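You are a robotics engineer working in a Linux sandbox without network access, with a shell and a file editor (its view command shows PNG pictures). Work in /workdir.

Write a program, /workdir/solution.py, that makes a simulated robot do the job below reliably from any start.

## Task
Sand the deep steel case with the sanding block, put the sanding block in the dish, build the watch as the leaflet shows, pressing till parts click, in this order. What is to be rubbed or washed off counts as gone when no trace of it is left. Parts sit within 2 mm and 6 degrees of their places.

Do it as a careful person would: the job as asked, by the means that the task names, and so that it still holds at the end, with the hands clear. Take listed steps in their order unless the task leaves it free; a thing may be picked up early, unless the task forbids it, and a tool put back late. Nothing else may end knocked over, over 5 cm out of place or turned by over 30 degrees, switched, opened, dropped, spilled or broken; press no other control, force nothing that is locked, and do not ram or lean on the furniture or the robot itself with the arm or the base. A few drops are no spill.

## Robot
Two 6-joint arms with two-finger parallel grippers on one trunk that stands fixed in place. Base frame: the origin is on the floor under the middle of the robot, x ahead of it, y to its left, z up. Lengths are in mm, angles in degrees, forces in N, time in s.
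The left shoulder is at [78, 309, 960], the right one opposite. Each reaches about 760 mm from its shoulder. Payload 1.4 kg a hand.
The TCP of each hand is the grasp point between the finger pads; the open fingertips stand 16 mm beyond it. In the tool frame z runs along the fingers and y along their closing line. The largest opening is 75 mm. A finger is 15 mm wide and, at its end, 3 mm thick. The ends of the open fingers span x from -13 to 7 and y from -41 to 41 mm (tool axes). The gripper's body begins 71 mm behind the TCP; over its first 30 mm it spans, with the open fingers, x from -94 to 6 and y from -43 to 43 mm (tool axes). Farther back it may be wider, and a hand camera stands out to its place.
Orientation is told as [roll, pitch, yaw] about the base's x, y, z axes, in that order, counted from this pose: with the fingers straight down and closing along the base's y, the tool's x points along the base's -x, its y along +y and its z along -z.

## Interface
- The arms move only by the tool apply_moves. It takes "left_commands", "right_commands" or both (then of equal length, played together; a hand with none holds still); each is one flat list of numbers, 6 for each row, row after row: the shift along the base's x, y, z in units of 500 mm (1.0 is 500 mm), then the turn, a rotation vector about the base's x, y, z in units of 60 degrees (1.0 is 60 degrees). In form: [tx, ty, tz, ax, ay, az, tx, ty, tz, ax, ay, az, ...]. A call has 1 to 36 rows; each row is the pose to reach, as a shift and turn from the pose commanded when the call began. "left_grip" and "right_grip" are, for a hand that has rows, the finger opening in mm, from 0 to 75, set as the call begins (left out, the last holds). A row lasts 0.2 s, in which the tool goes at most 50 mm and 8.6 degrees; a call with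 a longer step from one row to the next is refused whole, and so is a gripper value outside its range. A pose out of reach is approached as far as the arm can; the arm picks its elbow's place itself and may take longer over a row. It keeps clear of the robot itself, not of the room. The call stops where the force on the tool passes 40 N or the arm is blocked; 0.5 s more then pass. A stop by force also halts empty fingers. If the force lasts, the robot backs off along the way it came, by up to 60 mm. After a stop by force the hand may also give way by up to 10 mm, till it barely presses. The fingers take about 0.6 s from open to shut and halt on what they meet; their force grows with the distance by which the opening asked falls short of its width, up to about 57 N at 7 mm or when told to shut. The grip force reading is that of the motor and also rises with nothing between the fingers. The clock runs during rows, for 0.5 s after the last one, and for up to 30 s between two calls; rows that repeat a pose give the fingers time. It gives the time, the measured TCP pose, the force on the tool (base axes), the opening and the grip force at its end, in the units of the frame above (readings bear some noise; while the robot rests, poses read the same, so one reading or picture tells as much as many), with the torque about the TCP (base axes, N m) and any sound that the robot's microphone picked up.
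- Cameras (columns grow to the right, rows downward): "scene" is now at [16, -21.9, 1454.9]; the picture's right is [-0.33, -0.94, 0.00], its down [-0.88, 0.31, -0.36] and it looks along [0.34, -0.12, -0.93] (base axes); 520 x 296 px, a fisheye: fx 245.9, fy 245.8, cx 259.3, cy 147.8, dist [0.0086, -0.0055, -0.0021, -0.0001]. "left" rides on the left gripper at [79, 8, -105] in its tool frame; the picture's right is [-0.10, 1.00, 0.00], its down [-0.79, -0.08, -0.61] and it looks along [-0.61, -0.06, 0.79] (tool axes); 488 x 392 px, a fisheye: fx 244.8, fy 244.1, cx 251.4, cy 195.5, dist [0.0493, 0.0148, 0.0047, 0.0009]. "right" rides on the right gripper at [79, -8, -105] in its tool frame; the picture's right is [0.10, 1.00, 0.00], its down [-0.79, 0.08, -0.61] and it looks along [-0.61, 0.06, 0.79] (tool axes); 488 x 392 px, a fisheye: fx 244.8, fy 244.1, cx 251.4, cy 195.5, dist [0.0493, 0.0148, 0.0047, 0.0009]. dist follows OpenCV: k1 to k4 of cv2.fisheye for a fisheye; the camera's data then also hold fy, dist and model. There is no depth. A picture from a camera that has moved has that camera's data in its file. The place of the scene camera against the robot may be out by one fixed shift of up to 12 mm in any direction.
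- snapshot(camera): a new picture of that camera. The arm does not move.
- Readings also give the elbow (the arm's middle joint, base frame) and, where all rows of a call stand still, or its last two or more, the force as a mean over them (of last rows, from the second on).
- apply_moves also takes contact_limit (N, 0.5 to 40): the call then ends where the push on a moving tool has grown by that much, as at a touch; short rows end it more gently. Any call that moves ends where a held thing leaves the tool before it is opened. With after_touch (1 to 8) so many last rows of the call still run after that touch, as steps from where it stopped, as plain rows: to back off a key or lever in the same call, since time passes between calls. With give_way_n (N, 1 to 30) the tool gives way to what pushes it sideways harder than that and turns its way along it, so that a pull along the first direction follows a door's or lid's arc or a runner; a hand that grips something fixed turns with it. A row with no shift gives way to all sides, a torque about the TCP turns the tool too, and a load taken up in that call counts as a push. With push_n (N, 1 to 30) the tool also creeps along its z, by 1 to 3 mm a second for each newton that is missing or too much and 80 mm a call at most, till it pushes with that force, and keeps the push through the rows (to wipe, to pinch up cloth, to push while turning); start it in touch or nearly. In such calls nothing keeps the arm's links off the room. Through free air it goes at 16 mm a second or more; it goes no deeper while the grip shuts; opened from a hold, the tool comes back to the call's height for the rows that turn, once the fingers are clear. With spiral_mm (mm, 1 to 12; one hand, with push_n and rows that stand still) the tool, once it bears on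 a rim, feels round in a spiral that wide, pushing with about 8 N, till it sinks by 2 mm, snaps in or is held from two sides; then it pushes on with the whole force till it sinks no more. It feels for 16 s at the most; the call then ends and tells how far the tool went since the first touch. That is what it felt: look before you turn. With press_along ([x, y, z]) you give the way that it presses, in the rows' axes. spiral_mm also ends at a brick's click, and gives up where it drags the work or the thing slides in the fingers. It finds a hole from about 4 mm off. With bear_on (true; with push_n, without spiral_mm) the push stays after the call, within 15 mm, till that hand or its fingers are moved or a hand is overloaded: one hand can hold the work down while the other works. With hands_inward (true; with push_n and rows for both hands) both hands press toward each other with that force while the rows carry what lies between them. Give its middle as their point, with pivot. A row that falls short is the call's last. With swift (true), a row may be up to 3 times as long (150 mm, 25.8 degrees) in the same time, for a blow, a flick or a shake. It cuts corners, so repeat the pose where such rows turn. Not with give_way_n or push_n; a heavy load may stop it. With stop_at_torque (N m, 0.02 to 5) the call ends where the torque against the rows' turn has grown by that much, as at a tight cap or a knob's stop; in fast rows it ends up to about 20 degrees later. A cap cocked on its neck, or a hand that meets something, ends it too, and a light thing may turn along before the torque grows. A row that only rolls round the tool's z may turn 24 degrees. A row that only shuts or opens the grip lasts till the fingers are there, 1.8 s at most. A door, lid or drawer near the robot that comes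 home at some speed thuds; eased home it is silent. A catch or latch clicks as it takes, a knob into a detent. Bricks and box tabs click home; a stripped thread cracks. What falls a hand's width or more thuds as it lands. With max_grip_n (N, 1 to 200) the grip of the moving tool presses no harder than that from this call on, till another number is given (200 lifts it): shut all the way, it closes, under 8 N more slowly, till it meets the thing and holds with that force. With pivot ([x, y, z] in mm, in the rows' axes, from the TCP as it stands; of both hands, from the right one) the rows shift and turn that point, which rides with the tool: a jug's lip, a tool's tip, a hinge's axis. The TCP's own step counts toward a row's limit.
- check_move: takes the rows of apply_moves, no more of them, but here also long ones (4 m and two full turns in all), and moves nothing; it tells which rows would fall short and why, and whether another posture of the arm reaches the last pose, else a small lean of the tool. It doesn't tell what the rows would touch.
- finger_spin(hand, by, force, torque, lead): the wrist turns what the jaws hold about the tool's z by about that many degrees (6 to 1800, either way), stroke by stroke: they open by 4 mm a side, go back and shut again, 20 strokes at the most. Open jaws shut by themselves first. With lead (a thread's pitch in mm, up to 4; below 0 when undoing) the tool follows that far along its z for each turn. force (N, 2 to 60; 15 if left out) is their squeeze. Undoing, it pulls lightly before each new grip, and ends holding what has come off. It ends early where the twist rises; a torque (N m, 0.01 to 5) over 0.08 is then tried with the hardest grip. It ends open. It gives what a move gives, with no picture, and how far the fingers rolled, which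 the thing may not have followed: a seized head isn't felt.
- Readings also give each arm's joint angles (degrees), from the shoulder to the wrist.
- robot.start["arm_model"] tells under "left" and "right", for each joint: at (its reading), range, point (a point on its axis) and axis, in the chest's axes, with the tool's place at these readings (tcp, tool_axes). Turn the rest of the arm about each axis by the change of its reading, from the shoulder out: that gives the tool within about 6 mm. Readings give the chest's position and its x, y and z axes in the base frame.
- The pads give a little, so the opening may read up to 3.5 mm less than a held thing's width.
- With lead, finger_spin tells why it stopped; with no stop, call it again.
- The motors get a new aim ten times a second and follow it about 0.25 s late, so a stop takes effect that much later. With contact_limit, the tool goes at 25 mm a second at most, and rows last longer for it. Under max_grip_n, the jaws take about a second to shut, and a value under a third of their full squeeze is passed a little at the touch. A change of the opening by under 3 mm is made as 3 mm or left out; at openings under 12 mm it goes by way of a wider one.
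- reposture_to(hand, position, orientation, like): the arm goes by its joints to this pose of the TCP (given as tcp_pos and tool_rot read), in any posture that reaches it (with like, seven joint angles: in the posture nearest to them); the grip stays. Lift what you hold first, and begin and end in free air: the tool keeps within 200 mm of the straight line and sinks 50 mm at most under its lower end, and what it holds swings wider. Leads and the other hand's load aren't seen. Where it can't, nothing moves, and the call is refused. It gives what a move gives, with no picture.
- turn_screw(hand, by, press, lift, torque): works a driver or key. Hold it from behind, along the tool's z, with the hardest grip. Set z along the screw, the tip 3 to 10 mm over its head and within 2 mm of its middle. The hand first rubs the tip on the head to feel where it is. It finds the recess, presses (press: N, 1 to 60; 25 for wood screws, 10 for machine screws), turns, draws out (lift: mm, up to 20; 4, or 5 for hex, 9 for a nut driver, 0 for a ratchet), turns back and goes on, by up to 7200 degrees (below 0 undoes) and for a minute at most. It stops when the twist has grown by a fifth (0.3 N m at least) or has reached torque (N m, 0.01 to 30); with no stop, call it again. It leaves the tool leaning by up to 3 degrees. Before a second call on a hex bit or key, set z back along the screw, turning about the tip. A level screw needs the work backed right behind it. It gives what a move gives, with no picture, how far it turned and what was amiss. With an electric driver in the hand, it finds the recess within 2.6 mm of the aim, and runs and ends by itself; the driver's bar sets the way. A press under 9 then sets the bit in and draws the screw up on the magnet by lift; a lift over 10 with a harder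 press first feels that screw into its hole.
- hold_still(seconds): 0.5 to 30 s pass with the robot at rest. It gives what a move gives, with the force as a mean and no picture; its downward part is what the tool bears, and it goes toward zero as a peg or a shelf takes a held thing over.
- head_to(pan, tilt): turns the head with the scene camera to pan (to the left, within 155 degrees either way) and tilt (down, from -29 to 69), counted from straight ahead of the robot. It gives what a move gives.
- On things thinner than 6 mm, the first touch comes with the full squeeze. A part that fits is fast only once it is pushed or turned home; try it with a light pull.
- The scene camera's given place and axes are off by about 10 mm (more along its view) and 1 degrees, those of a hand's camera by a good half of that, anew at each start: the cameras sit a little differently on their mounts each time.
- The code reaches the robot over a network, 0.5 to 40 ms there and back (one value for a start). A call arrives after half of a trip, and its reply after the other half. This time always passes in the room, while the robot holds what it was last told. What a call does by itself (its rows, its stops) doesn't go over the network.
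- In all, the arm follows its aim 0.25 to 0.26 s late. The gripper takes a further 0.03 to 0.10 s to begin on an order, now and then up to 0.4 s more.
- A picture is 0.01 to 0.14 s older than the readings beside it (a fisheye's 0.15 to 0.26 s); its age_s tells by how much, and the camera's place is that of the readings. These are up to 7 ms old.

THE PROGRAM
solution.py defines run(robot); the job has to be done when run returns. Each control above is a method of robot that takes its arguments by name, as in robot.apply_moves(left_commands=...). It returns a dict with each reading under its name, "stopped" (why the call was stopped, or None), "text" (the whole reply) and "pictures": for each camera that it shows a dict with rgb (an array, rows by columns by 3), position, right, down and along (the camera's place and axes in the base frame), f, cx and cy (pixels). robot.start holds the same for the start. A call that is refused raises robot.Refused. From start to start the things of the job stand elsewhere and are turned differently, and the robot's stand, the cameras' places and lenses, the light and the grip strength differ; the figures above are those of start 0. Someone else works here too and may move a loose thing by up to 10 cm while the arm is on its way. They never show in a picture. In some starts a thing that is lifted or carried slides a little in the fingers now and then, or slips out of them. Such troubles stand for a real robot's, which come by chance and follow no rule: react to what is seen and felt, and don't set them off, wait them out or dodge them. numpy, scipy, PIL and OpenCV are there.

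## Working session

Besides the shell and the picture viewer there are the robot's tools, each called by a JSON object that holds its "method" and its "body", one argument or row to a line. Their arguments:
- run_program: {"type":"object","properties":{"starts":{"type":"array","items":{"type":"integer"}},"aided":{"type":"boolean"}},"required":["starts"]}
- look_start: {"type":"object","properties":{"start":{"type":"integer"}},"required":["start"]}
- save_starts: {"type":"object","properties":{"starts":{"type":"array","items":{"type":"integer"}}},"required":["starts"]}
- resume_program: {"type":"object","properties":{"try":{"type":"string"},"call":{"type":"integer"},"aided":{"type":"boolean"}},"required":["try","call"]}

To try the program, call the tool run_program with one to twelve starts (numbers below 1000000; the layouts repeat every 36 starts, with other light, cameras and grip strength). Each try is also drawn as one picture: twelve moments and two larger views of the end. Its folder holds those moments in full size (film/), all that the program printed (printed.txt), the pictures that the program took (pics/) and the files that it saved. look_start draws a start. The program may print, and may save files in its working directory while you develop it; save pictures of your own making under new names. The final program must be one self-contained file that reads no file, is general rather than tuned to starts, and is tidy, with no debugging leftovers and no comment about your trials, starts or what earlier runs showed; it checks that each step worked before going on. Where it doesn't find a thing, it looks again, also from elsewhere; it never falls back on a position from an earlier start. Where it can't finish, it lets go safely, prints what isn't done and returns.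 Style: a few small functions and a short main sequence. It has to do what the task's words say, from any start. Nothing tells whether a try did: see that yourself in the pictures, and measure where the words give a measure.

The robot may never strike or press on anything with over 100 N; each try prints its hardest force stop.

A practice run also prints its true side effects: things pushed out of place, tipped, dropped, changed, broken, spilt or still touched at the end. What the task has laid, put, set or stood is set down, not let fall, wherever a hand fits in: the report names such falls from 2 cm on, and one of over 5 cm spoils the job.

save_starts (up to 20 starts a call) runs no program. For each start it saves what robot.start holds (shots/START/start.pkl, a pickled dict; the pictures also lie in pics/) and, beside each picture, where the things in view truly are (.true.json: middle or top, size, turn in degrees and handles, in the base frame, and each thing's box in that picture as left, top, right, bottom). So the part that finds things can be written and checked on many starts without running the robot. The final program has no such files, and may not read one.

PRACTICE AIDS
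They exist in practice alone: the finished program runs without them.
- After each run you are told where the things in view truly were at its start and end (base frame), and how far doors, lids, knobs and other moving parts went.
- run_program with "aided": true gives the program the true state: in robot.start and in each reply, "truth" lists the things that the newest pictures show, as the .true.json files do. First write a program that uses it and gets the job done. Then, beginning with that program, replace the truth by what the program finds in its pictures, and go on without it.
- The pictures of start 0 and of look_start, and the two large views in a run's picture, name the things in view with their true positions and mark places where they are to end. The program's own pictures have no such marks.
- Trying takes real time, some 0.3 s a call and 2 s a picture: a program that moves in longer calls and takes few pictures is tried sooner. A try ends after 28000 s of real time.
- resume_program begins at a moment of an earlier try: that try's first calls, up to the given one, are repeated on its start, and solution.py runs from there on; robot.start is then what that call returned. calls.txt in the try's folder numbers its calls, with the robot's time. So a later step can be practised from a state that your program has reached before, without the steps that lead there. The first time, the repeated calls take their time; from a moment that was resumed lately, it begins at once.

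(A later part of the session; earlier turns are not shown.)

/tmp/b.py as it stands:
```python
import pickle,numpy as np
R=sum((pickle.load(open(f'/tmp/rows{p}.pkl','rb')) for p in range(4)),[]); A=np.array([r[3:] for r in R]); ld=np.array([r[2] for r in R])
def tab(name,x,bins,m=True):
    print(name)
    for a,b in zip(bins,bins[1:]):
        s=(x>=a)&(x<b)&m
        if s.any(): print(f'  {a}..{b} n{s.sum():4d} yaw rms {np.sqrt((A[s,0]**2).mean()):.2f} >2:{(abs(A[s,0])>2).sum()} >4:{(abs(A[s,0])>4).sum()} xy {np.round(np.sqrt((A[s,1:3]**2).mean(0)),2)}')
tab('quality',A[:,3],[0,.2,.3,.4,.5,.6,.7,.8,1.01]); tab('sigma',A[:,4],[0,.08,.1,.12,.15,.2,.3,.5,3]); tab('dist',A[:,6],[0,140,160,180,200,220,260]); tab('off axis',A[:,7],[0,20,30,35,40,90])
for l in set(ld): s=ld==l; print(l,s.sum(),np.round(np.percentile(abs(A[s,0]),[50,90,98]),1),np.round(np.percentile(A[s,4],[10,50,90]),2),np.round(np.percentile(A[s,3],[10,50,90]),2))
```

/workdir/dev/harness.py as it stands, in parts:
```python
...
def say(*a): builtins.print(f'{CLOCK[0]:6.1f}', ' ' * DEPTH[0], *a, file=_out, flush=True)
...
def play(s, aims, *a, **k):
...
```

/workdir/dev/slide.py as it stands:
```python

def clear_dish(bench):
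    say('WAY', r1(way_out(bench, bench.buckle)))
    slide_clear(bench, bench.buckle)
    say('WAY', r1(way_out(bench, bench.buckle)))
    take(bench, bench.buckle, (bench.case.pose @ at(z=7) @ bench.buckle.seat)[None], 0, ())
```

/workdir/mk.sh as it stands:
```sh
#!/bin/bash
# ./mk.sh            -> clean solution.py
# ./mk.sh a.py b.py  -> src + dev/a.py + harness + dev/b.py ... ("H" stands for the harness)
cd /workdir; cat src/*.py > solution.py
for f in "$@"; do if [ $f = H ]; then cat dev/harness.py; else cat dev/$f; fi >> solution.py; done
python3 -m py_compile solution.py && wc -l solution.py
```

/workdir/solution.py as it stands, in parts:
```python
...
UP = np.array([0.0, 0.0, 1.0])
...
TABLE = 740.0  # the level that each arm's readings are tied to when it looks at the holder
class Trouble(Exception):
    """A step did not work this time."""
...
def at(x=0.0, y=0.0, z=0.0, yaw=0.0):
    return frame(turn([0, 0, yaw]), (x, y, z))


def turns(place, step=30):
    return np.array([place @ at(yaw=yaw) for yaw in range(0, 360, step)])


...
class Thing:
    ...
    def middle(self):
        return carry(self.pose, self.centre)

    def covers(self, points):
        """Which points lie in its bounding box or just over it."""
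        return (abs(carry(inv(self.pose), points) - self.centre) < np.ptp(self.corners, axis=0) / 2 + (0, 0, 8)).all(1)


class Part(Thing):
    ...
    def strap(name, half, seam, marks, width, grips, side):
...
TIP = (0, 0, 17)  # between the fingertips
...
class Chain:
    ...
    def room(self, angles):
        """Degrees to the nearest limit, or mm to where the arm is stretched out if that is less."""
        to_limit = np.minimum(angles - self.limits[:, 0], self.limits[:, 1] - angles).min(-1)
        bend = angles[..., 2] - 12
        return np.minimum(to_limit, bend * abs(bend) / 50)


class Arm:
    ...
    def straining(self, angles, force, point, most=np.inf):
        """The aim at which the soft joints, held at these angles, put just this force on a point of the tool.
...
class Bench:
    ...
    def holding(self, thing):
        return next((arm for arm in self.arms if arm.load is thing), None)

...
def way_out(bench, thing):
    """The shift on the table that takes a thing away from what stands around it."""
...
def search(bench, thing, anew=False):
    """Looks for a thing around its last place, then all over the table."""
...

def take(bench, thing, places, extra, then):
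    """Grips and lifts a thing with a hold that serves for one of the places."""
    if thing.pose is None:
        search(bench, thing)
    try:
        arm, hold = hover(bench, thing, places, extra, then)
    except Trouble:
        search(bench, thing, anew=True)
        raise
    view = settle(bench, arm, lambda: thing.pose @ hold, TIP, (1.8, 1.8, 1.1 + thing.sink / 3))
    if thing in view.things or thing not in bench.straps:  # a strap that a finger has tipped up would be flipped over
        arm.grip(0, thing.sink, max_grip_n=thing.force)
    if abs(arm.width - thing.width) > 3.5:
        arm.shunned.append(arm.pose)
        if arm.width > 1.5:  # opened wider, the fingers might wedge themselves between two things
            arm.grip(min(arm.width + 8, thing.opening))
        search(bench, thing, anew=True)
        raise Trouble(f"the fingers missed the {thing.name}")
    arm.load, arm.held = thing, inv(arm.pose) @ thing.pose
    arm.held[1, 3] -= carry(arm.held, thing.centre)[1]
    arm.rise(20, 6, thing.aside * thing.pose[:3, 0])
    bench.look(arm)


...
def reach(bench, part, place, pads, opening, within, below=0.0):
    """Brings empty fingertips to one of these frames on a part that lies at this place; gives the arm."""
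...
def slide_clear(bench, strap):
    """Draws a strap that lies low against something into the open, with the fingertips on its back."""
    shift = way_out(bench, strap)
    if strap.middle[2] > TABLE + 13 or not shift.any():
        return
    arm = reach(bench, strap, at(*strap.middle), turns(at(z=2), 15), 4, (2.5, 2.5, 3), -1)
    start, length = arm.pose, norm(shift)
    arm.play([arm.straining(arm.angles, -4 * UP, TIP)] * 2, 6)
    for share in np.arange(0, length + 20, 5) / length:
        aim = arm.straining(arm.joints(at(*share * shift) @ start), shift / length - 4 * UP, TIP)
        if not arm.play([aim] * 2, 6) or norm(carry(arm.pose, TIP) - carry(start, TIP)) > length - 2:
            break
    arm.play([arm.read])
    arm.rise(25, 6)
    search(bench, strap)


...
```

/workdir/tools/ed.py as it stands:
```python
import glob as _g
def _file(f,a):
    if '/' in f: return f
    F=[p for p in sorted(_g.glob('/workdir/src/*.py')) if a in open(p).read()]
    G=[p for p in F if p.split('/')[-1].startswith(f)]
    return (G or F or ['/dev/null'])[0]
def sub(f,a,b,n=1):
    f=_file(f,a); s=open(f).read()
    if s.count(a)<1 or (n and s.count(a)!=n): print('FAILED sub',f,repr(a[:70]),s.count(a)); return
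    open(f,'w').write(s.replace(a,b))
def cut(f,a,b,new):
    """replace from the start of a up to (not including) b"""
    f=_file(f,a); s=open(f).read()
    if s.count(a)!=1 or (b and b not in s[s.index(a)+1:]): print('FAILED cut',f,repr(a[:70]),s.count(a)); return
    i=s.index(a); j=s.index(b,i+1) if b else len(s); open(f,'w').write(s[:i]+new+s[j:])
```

```bash
cd /workdir && cat src/25_things.py | head -115; for s in 342 357 338 369 365; do echo == $s; grep -E 'detect (buckle|tail|dish|strap rest)' runs/074_start$s/log.txt | sed 's/  */ /g' | cut -c1-170 | head -4; done; cat dev/nosand.py
```

```text
CASE_FOOT = 21.7  # how high the holder bears the case
FLOOR, RIM = 2.8, 11.3  # heights in the case
DISH_FLOOR = 4
HALF_TURN, FULL_TURN = range(0, 180, 6), range(0, 360, 6)


def side_grips(height, places, ways=((0, 0),)):
    """Grips across a long thing; each way is a shift along the closing line and a roll."""
    return [at(x, y, height) @ frame(turn([roll, 0, 0])) @ at(yaw=yaw)
            for x in places for y, roll in ways for yaw in (0, 180)]


def mirrored(half):
    return np.array([(x, -y) for x, y in half] + [(x, y) for x, y in half[::-1] if y], float)


def make_holder():
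    """The holder has the case's middle as its origin; x points to the crown and y to twelve o'clock."""
    return Thing("holder", [
        Prism(rect(-31.7, 31.7, -144.9, 105.1), .6, 5.4, PLATE, LIGHT, PLATE, gap=4),
        Prism(rect(-24.9, 24.9, -22.9, 22.9), 6.8, 21.3, YELLOW, LIGHT, YELLOW),
        Prism(rect(-5.4, 5.4, -138.1, 98.2), 6.8, 21.6, YELLOW, LIGHT, YELLOW, gap=3.5),
        *(Prism(disc(2.6, x, y, 8), 21.4, 28.5) for x in (-17.5, 17.5) for y in (-16.5, 16.5))],
        looks=[("yellow", rect(-2, 2, -130, -35)), ("yellow", rect(-2, 2, 35, 90))], around=[rect(-45, 18, -150, 110)],
        height=19, yaws=range(-45, 46, 3))


def make_shelf():
    """The robot's own plate, on which its arms stand."""
    shelf = Thing("shelf", [Prism(rect(-100, 160, -420, 420), 0, 130)])
    shelf.pose = at(z=TABLE)
    return shelf


def make_case():
    lugs = [rect(*sorted((10.9 * x, 13.6 * x)), *sorted((17 * y, 29.6 * y))) for x in (1, -1) for y in (1, -1)]
    marks = [prism_edges(lug, .5, 5.4, *colours, gap=1) for lug in lugs for colours in ((LUG, None, LUG), [EITHER] * 3)]
    crown = Prism(rect(21, 26.5, -2.5, 2.5), 2, 7)
    return Thing("case", [Prism(disc(19, sides=12), 0, FLOOR), *tube(18.4, 20.8, RIM), crown,
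                          *(Prism(lug, 1, 5.4) for lug in lugs)],
                 [prism_edges(disc(21.4), 2.4, 9.3, None, None, STEEL), *marks], span=(1.5, 1.5, 11))


def make_trays():
    board = Thing("parts board", [Prism(rect(-67.6, 67.6, -60, 60), 0, 7.6, WOOD, LIGHT, gap=3),
                                  *(Prism(disc(14, x, y, 16), 7.6, 17) for x in (-35, 35) for y in (-28, 28))],
                  looks=[("wood", rect(-62, 62, -54, 54))], around=[rect(-76, 76, -69, 69)], height=7, yaws=HALF_TURN)
    rest = Thing("strap rest", [Prism(rect(-59.7, 59.7, -44.7, 44.7), 0, 8.5, WOOD, LIGHT, gap=3),
                                *(Prism(rect(x - 3, x + 3, -38, 38), 8.5, 17) for x in (-34, 0, 34))],
                 looks=[("wood", rect(-54, 54, -39, 39))], around=[rect(-68, 68, -54, 54)], height=8, yaws=HALF_TURN)
    walls = [rect(-45, 45, y, y + 4) for y in (-40, 36)] + [rect(x, x + 4, -40, 40) for x in (-45, 41)]
    dish = Thing("dish", [Prism(rounded(44, 39, 17), 0, DISH_FLOOR), *(Prism(wall, DISH_FLOOR, 14) for wall in walls)],
                 [prism_edges(rounded(44.8, 39.4, 17), 0, 15.4, CHINA)],
                 [("white", rounded(39, 34, 14))], [rounded(56, 51, 24)], 13, HALF_TURN)
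    return board, rest, dish


def make_block():
    ends = [moved(flat_edges(rect(-20.7, -.4, -11.7, 11.7), 21.1, WOOD), at(yaw=yaw) @ frame(turn([0, 90, 0])))
            for yaw in (0, 180)]
    return Part("sanding block", [Prism(rect(-21.05, 21.05, -12.2, 12.2), 0, 21.9, PLATE)],
                [flat_edges(rect(-17.2, 17.2, -6.7, 6.7), 22.1, YELLOW, 1.5), *ends],
                [("yellow", rect(-14, 14, -4, 4)), ("dark", rect(-20, 20, -11, 11))], [rect(-23, 23, -13, 13)],
                22, HALF_TURN, width=24.5, grips=side_grips(7.5, [0]), margin=22, force=200)


def make_round_parts():
    def part(name, solids, marks, height, width, grip, seat, drop, **options):
        return Part(name, solids, marks, height=height, levels=(0, 17), span=(7, 7, 0), width=width, drop=drop,
                    grips=[at(z=grip, yaw=yaw) for yaw in range(0, 360, 15)], seat=at(z=seat), **options)

    hands = [line_edges(polar(3, angle), polar(length, angle), 6.8, LIGHT, 1)
             for length, angle in ((14, 30), (9.5, 145))]
    numerals = [line_edges(middle - (0, 1.9), middle + (0, 1.9), 6.35, LIGHT, 1.2)
                for middle in (polar(12.8, 90 - 30 * hour) for hour in (1, 3, 4, 5, 6, 7, 8, 9))]
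    ring_outlines = disc(18.65), disc(14.35)[::-1]
    ring_top = [flat_edges(outline, 4.1, WHITE) for outline in ring_outlines]
    ring_walls = [prism_edges(outline, .2, 4.2, EITHER, LIGHT, EITHER) for outline in ring_outlines]
    bezel_top = [prism_edges(disc(22.7), 0, 6.3, EITHER), flat_edges(disc(18.75)[::-1], 6.8, GOLD)]
    bezel_walls = [prism_edges(disc(22.9), 0, 5.8, EITHER, EITHER, EITHER),
                   prism_edges(disc(18.85)[::-1], 1.6, 6.7, EITHER, GOLD, EITHER)]
    return (part("movement ring", tube(15, 18.1, 4), ring_top, 4, 36.5, .2, FLOOR, 10, details=ring_walls),
            part("dial", [Prism(disc(18.05), 5.2, 6.35, BLUE, BLUE), Prism(disc(13, sides=16), 0, 5.2)],
                 hands + numerals, 6, 36, 2, FLOOR, 8.2,
                 looks=[("blue", disc(16, sides=16))], around=[disc(23.5, sides=16)]),
            part("glass", [Prism(disc(20.28), 1.4, 3.7, VEIL, None, VEIL)], [], 3, 39, .3, RIM, 4.7),
            part("bezel", tube(19.6, 22.4, 5.8), bezel_top, 6, 45.5, 1.5, RIM - .5, 5, details=bezel_walls))


def make_straps():
    """A strap has the end that goes between the lugs as its origin, and x along it."""
    def strap(name, half, seam, marks, width, grips, side):
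        length = half[-1][0]
        stitches = [line_edges((6, 8.8 * y), (seam[0], seam[1] * y), 3.8, LIGHT) for y in (1, -1)]
        looks = [("leather", rect(x - 12, x + 12, -4, 4)) for x in (length / 2, 16, length - 18)]
        around = [rect(-7, length + 7, -16, 16), rect(-12, -6, -6, 6), rect(length + 6, length + 12, -6, 6)]
        return Part(name, [Prism(mirrored(half), 0, 3.8, LEATHER, None, LEATHER, gap=2)], stitches + marks, looks,
                    around, 3, FULL_TURN, (0, 17), (12, 6, 6), width=width, grips=grips, force=9, sink=6,
                    seat=at(0, 24.4 * side, 0, 90 * side), drop=7, aside=7)

    buckle = [line_edges(start, end, 3.2, EITHER) for start, end in
              (((72, 11), (84, 11)), ((72, -11), (84, -11)), ((73, 0), (83, 0)), ((84.2, -11), (84.2, 11)))]
    tail = [(0, 10.75), (100.4, 10.25), (106.7, 7.9), (111.4, 5.1), (114, 0)]
    centred = [(0, roll) for roll in (0, 6, -6, 14, -14, 22, -22)]
    shifted = [(2.3, 0), (-2.3, 0)]  # the buckle's end is too wide for these
    return (strap("buckle strap", [(0, 10.8), (72.2, 10.1)], (56, 8.3), buckle, 21.5,
                  side_grips(1.5, range(6, 72, 8), centred) + side_grips(1.5, range(6, 50, 8), shifted), 1),
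            strap("tail strap", tail, (100, 8.15), [], 20, side_grips(1.5, range(10, 100, 12), [(0, 0), *shifted]), -1))
== 342
 103.2 detect strap rest any ok #6 0.86 q 0.95 next [0.41] (-120.2 -237.5 -0.8 y73.1 t0.2) T[-121 -238 0..17 y-107 t0] E[0.6 0.5 -0.3 0.1d]
 103.2 detect dish any ok #7 0.79 q 1.00 next [0.15] (9.7 -225.4 -0.7 y89.9 t0.2) T[10 -225 0..14 y-90 t0] E[-0.5 -0.4 -0.5 -0.1d]
 103.2 detect tail strap any ok #6 0.54 q 0.48 next [0.45] (-81.4 -188.6 15.4 y-107.1 t0.5) T[-99 -243 17..21 y-107 t0] E[0.6 0.2 -1.4 -0.1d]
 103.2 detect buckle strap any ok #6 0.72 q 0.44 next [0.51] (-155.3 -155.1 2.3 y-107.8 t5.7) T[-167 -194 0..4 y73 t0] E[-1.1 -1.7 4.4 -0.8d]
== 357
 108.3 detect strap rest any ok #6 0.84 q 0.95 next [0.4] (-128.6 -210.0 -0.9 y85.3 t0.6) T[-130 -212 0..17 y-95 t0] E[1.3 2.0 -0.4 0.3d]
 108.3 detect dish any ok #7 0.82 q 1.00 next [0.37] (9.8 -225.5 -0.7 y89.7 t0.4) T[10 -225 0..14 y-90 t0] E[-0.5 -0.5 -0.5 -0.3d]
 108.3 detect tail strap any ok #4 0.67 q 0.80 next [0.59] (-104.4 -158.0 17.5 y-94.9 t1.1) T[-108 -212 17..21 y-95 t0] E[-1.5 -2.4 1.3 0.1d]
 108.3 detect buckle strap any ok #7 0.73 q 0.62 next [0.65] (-37.0 -153.1 7.3 y-90.6 t42.5) T[-39 -195 -2..19 y90 t44] E[0.3 -0.8 -0.5 -0.6d]
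== 338
 102.9 detect strap rest any ok #4 0.83 q 0.96 next [0.35] (-125.9 -203.2 2.3 y97.1 t0.7) T[-126 -203 0..17 y-83 t0] E[-0.0 -0.3 2.8 0.1d]
 102.9 detect dish any ok #7 0.82 q 1.00 next [0.32] (9.7 -225.5 -0.8 y90.0 t0.2) T[10 -225 0..14 y-90 t0] E[-0.5 -0.5 -0.6 -0.0d]
 102.9 detect tail strap any ok #4 0.75 q 0.85 next [0.62] (-111.1 -144.3 19.1 y-83.0 t0.6) T[-104 -199 17..21 y-83 t0] E[-0.3 -1.6 1.3 0.0d]
 102.9 detect buckle strap any ok #7 0.70 q 0.76 next [0.48] (-8.8 -154.5 9.2 y129.2 t4.4) T[-35 -121 6..10 y-50 t0] E[-1.0 -0.4 1.3 -0.8d]
== 369
 106.5 detect strap rest any ok #4 0.90 q 0.96 next [0.54] (-128.9 -111.6 3.0 y69.4 t0.7) T[-129 -110 0..17 y-111 t0] E[-0.1 -1.7 3.5 0.4d]
 106.5 detect dish any ok #7 0.89 q 1.00 next [0.44] (9.9 -225.7 -1.4 y90.0 t0.2) T[10 -225 0..14 y-90 t0] E[-0.3 -0.7 -1.2 -0.0d]
 106.5 detect tail strap any ok #4 0.84 q 0.85 next [0.72] (-87.3 -65.6 20.2 y-110.6 t0.6) T[-108 -117 17..21 y-111 t0] E[0.5 -1.7 2.4 0.4d]
 106.5 detect buckle strap any ok #7 0.80 q 0.39 next [0.56] (-48.4 -208.1 3.5 y-82.6 t2.0) T[-43 -249 0..4 y97 t0] E[-0.0 -1.5 2.0 0.4d]
== 365
 110.5 detect strap rest any ok #5 0.82 q 0.91 next [0.42] (-132.1 -115.5 -0.3 y85.6 t1.1) T[-130 -116 0..17 y-94 t0] E[-2.5 0.4 0.2 -0.4d]
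 110.5 detect dish any ok #7 0.82 q 1.00 next [0.55] (-2.1 -200.4 1.6 y4.3 t0.3) T[0 -199 0..14 y4 t0] E[-2.3 -1.4 1.8 0.3d]
 110.5 detect tail strap any ok #7 0.83 q 0.87 next [0.66] (-104.5 -60.7 17.7 y-94.3 t0.1) T[-108 -116 17..21 y-94 t0] E[-1.0 -1.2 0.4 -0.3d]
 110.5 detect buckle strap any ok #3 0.83 q 0.86 next [0.57] (-217.4 -37.5 0.5 y-0.7 t0.3) T[-173 -39 0..4 y179 t0] E[-2.0 1.0 0.7 0.3d]

def sand(bench): pass
```

```bash
cd /workdir && cat src/20_shapes.py | sed -n 50,119p; sed -n 120,200p dev/harness.py
```

```text
        self.edges = prism_edges(outline, foot, top, *colours, **options)
        self.corners = np.array([[*point, z] for point in outline for z in (foot, top)])
        out = (np.roll(outline, -1, 0) - outline) @ [[0, -1], [1, 0]]
        out /= norm(out, axis=1)[:, None]
        self.normals = np.vstack([UP, -UP, np.c_[out, np.zeros(len(out))]])
        self.offsets = np.r_[top, -foot, (out * outline).sum(1)]

    def hides(self, points, eye, grow):
        """Which points have this solid between them and the eye."""
        height = points @ self.normals.T - self.offsets - grow
        rate = (eye - points) @ self.normals.T
        cross = -height / np.where(abs(rate) < 1e-9, 1e-9, rate)
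        enter = np.where(rate < 0, cross, 0).max(1, initial=0)
        return enter < np.where(rate >= 0, cross, 1).min(1, initial=1)


def tube(inner, outer, top):
    """The convex pieces of a round wall."""
    ring = disc(1, sides=12)
    return [Prism(np.array([inner * a, outer * a, outer * b, inner * b]), 0, top)
            for a, b in zip(ring, np.roll(ring, -1, 0))]


def spots(outline, gap=5):
    """Points along an outline."""
    return prism_edges(outline, 0, 0, EITHER, gap=gap)[:, :2]


class Thing:
    """A rigid thing. Its frame lies in its foot; pose is None until it is found.

    It is searched at these yaws by its looks, which are (material, outline) pairs at the given height,
    and by the outlines around it, which are free of the first of those materials. A guess of its pose
    may be off by span (mm, mm, degrees).
    """

    def __init__(self, name, solids, marks=(), looks=(), around=(), height=0.0, yaws=(0,), levels=(0,), span=(7, 7, 6)):
        self.name, self.solids = name, solids
        self.edges = np.vstack([solid.edges for solid in solids] + list(marks))
        self.corners = np.reshape([corner for solid in solids for corner in solid.corners], (-1, 3))
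        self.looks = [(material, spots(outline), True) for material, outline in looks]
        self.looks += [(looks[0][0], spots(outline), False) for outline in around]
        self.height, self.yaws, self.levels, self.span = height, yaws, levels, span
        self.centre = (self.corners.min(0, initial=99) + self.corners.max(0, initial=-99)) / 2
        self.pose = None

    @property
    def middle(self):
        return carry(self.pose, self.centre)

    def covers(self, points):
        """Which points lie in its bounding box or just over it."""
        return (abs(carry(inv(self.pose), points) - self.centre) < np.ptp(self.corners, axis=0) / 2 + (0, 0, 8)).all(1)


class Part(Thing):
    """A thing to be gripped, with this width and force, at one of its grips (frames for the fingertips).

    The fingers open wider by margin, and may sink so far below a grip. A part of the watch has a seat on
    the case. It is let go by drop above that, and comes down from so far aside (along its x) as it needs to
    clear the bezel. Details are the edges that it shows from close by, in the fingers, if they differ.
    """

    def __init__(self, *shape, width, grips, margin=10, force=15, sink=0.0, seat=None, drop=0.0, aside=0.0, details=(),
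                 **search):
        super().__init__(*shape, **search)
        self.width, self.opening, self.grips, self.force, self.sink = width, width + margin, grips, force, sink
        self.seat, self.drop, self.aside = seat, drop, aside
        self.pressed = False  # since it was last laid on the case
        self.close_up = Thing(self.name, self.solids, details, span=self.span) if details else self
    _arrive(s, pose, *a); say('  arrive', r1((s.pose @ at(z=16))[:3, 3] - (pose @ at(z=16))[:3, 3]), 'F', SPY[0].last[s.side + '_wrist_force'])
Arm.arrive = arrive
_route = route
def route(bench, thing, *a):
    t = time.process_time(); arm, hold, goal = _route(bench, thing, *a)
    say(f'route {thing.name} {arm.side} tool {P(thing.pose @ hold)} lean {-np.degrees(np.arcsin(hold[2,0])):.0f} goal {show(goal)} cpu {time.process_time()-t:.1f}'); return arm, hold, goal
TAGS = 'slide_clear survey search look_at hover take land let_go set_aside fetch press rust_left rub sand_quarter sand clear_dish put_block_away drop_in click_in pinch sweep spin_dial align fit_dial fit_cover straighten line_up fit_strap finish'.split()
for _n in TAGS:
    if _n in globals() and _n not in ('look_at', 'hover', 'fetch'): globals()[_n] = traced(globals()[_n], _n)
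TAGS += ['settle', 'lay_on_case']
_rl = rust_left
def rust_left(*a):
    m = _rl(*a); b = BENCH[0]; arm = b.holding(b.block); say('RUST', r1(m), 'tip', arm and r1(carry(inv(arm.held), TIP))); return m
_grip = Arm.grip
def grip(s, w, *a, **k):
    p = s.read; _grip(s, w, *a, **k); say('  grip', r1(w), '->', s.width, 'drift', r1((s.read - p)[:3, 3]))
Arm.grip = grip
_play = Arm.play
def play(s, aims, *a, **k):
    r = _play(s, aims, *a, **k)
    L = traceback.sys._getframe(1).f_locals
    if traceback.sys._getframe(1).f_code.co_name == 'press' and a and a[0] != 15:
        say('  stage', L['force'], 'tip', r1(carry(inv(L['seat']) @ s.pose, TIP_CORNERS)[:, 2].min()), 'F', SPY[0].last[s.side + '_wrist_force'])
    if traceback.sys._getframe(1).f_code.co_name == 'slide_clear': say('  drag', r1(carry(s.pose, TIP) - carry(L['start'], TIP)), SPY[0].last[s.side + '_wrist_force'])
    if traceback.sys._getframe(1).f_code.co_name == 'rub' and 'side' in L and aims[0] is not L.get('_') and a[0] != 20:
        rel = inv(L['spot']) @ s.pose @ s.held
        say('stroke', r1(rel[:3, 3]), r1(turn_of(rel))[:2], r1(L['across']), r1(L['drags'][L['side']]), 'end', L['side'], SPY[0].last[s.side + '_wrist_force'])
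    return r
Arm.play = play
def tr(tag):
    S = SPY[0].seen; out = []
    for n in ('deep steel case', 'dial movement', 'domed watch glass', 'fluted bezel', 'buckle strap', 'tail strap'):
        t = S.get(n)
        if t and HOLDER and norm((t['centre'] - HOLDER[0])[:2]) < (100 if 'strap' in n else 30):
            c = np.subtract(t['centre'], HOLDER[0]); z = np.subtract(t['foot_top_z'], 740)
            out.append(f"{n.split()[0 if 'strap' in n or 'dial' in n else -1]} {c[0]:.0f},{c[1]:.0f} y{t['yaw']:.0f} t{t['tilt']:.0f} z{z[0]:.0f}..{z[1]:.0f}")
    say('TR', tag, ' | '.join(out))
_press = press
def press(b, part, *a):
    tr('before'); _press(b, part, *a); b.active.look(); tr(f'after clicks {b.clicks}')
STATES = []; STEP = [0]; _persist = persist
def state_of(b):
    return dict(call=CALLS[0], step=STEP[0], clock=CLOCK[0], holder=HOLDER[:], start=b.start0, bare=np.packbits(b.bare), active=b.active and b.active.side,
        loose=[t.name for t in b.parts], things={t.name: {k: v for k, v in vars(t).items() if k in ('pose', 'fitted')} for t in b.things},
        arms=[{k: (v and v.name if k == 'load' else list(v) if isinstance(v, list) else v) for k, v in vars(a).items() if k not in ('robot', 'chain')} for a in b.arms])
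def persist(step, *a, **k):
    if [f.name for f in traceback.extract_stack()].count('persist') > 1 or traceback.extract_stack()[-2].name != 'run': return _persist(step, *a, **k)
    STEP[0] += 1
    if RESUME and STEP[0] < RESUME['step']: return
    if STEP[0] > LAST_STEP: return
    STATES.append(state_of(BENCH[0])); say(f'STEP {STEP[0]} @{CALLS[0]}')
    return _persist(step, *a, **k)
RESUME = None; LAST_STEP = 99; CLOCK_LIMIT = 2600
_init2 = Bench.__init__
def init2(s, robot):
    if not RESUME:
        s.start0 = {k: v for k, v in robot.start.items() if k in ('arm_model', 'chest position')}; return _init2(s, robot)
    R = RESUME; robot.start = {**robot.start, **R['start'], 'pictures': {'left': 0, 'right': 0}}; s.start0 = R['start']
    f, n = Arm.find_mount, Arm.note; Arm.find_mount = lambda a, p: None; Arm.note = lambda a, r: setattr(a, 'read', None)
    _init2(s, robot); Arm.find_mount, Arm.note = f, n
    T = {t.name: t for t in s.things}; HOLDER[:] = R['holder']; CALLS[0] = R['call']; CLOCK[0] = R['clock']
    for n, d in R['things'].items(): vars(T[n]).update(d)
    for a, d in zip(s.arms, R['arms']): vars(a).update({'clicks': 0, 'lags': [], **d}); a.load = a.load and T[a.load]
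    s.parts = [T[n] for n in R['loose']]; s.bare = np.unpackbits(R['bare'])[:s.bare.size].reshape(s.bare.shape); s.active = next((a for a in s.arms if a.side == R['active']), None)
Bench.__init__ = init2
_run = run
def run(robot):
    t = time.process_time()
    try: _run(Spy(robot))
    except Exception: say(traceback.format_exc()); builtins.print('CRASH', traceback.format_exc().splitlines()[-1])
    finally:
        say('END cpu', time.process_time() - t)
        say('MAXRSS MB', resource.getrusage(resource.RUSAGE_SELF).ru_maxrss // 1024)
        pickle.dump(LOG, open('log.pkl', 'wb')); pickle.dump(STATES, open('states.pkl', 'wb'))
```

```bash
cd /workdir && python3 - <<'E'
exec(open('tools/ed.py').read())
sub('70','''    """Draws a strap that lies low against something into the open, with the fingertips on its back."""
    shift = way_out(bench, strap)
    if strap.middle[2] > TABLE + 13 or not shift.any():
        return
    arm = reach(bench, strap, at(*strap.middle), turns(at(z=2), 15), 4, (2.5, 2.5, 3), -1)
    start, length = arm.pose, norm(shift)
    arm.play([arm.straining(arm.angles, -4 * UP, TIP)] * 2, 6)
''','''    """Draws a strap that lies low beside something into the open, with the fingertips on its back."""
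    shift = way_out(bench, strap)
    on_tray = any(tray.covers(strap.middle[None]) for tray in bench.trays if tray.pose is not None)
    if on_tray or strap.middle[2] > TABLE + 13 or not shift.any():
        return
    arm = reach(bench, strap, at(*strap.middle), turns(at(z=2), 15), 4, (2.5, 2.5, 3), -1)
    for _ in range(4):
        arm.play([arm.straining(arm.angles, -4 * UP, TIP)] * 2, 6)
    start, length = arm.pose, norm(shift)
''')
sub('70','''def take(bench, thing, places, extra, then):
''','''def start_over(bench, thing):
    """Finds a thing that could not be taken anew, and gives a strap more room."""
    search(bench, thing, anew=True)
    if thing in bench.straps:
        slide_clear(bench, thing)


def take(bench, thing, places, extra, then):
''')
sub('70','''    except Trouble:
        search(bench, thing, anew=True)
        raise
''','''    except Trouble:
        start_over(bench, thing)
        raise
''')
sub('70','''        search(bench, thing, anew=True)
        raise Trouble(f"the fingers missed the {thing.name}")''','''        start_over(bench, thing)
        raise Trouble(f"the fingers missed the {thing.name}")''')
s=open('dev/harness.py').read()
s=s.replace("if traceback.sys._getframe(1).f_code.co_name == 'slide_clear': say(","if traceback.sys._getframe(1).f_code.co_name == 'slide_clear' and 'start' in L: say(")
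open('dev/harness.py','w').write(s)
open('dev/slide.py','w').write('''
def clear_dish(bench):
    if not bench.holding(bench.buckle):
        take(bench, bench.buckle, (bench.case.pose @ at(x=3, z=7) @ bench.buckle.seat)[None], 0, ())
''')
E
./mk.sh slide.py H && echo 'LAST_STEP=2; CLOCK_LIMIT=1800' >> solution.py
```

```text
1993 solution.py
```

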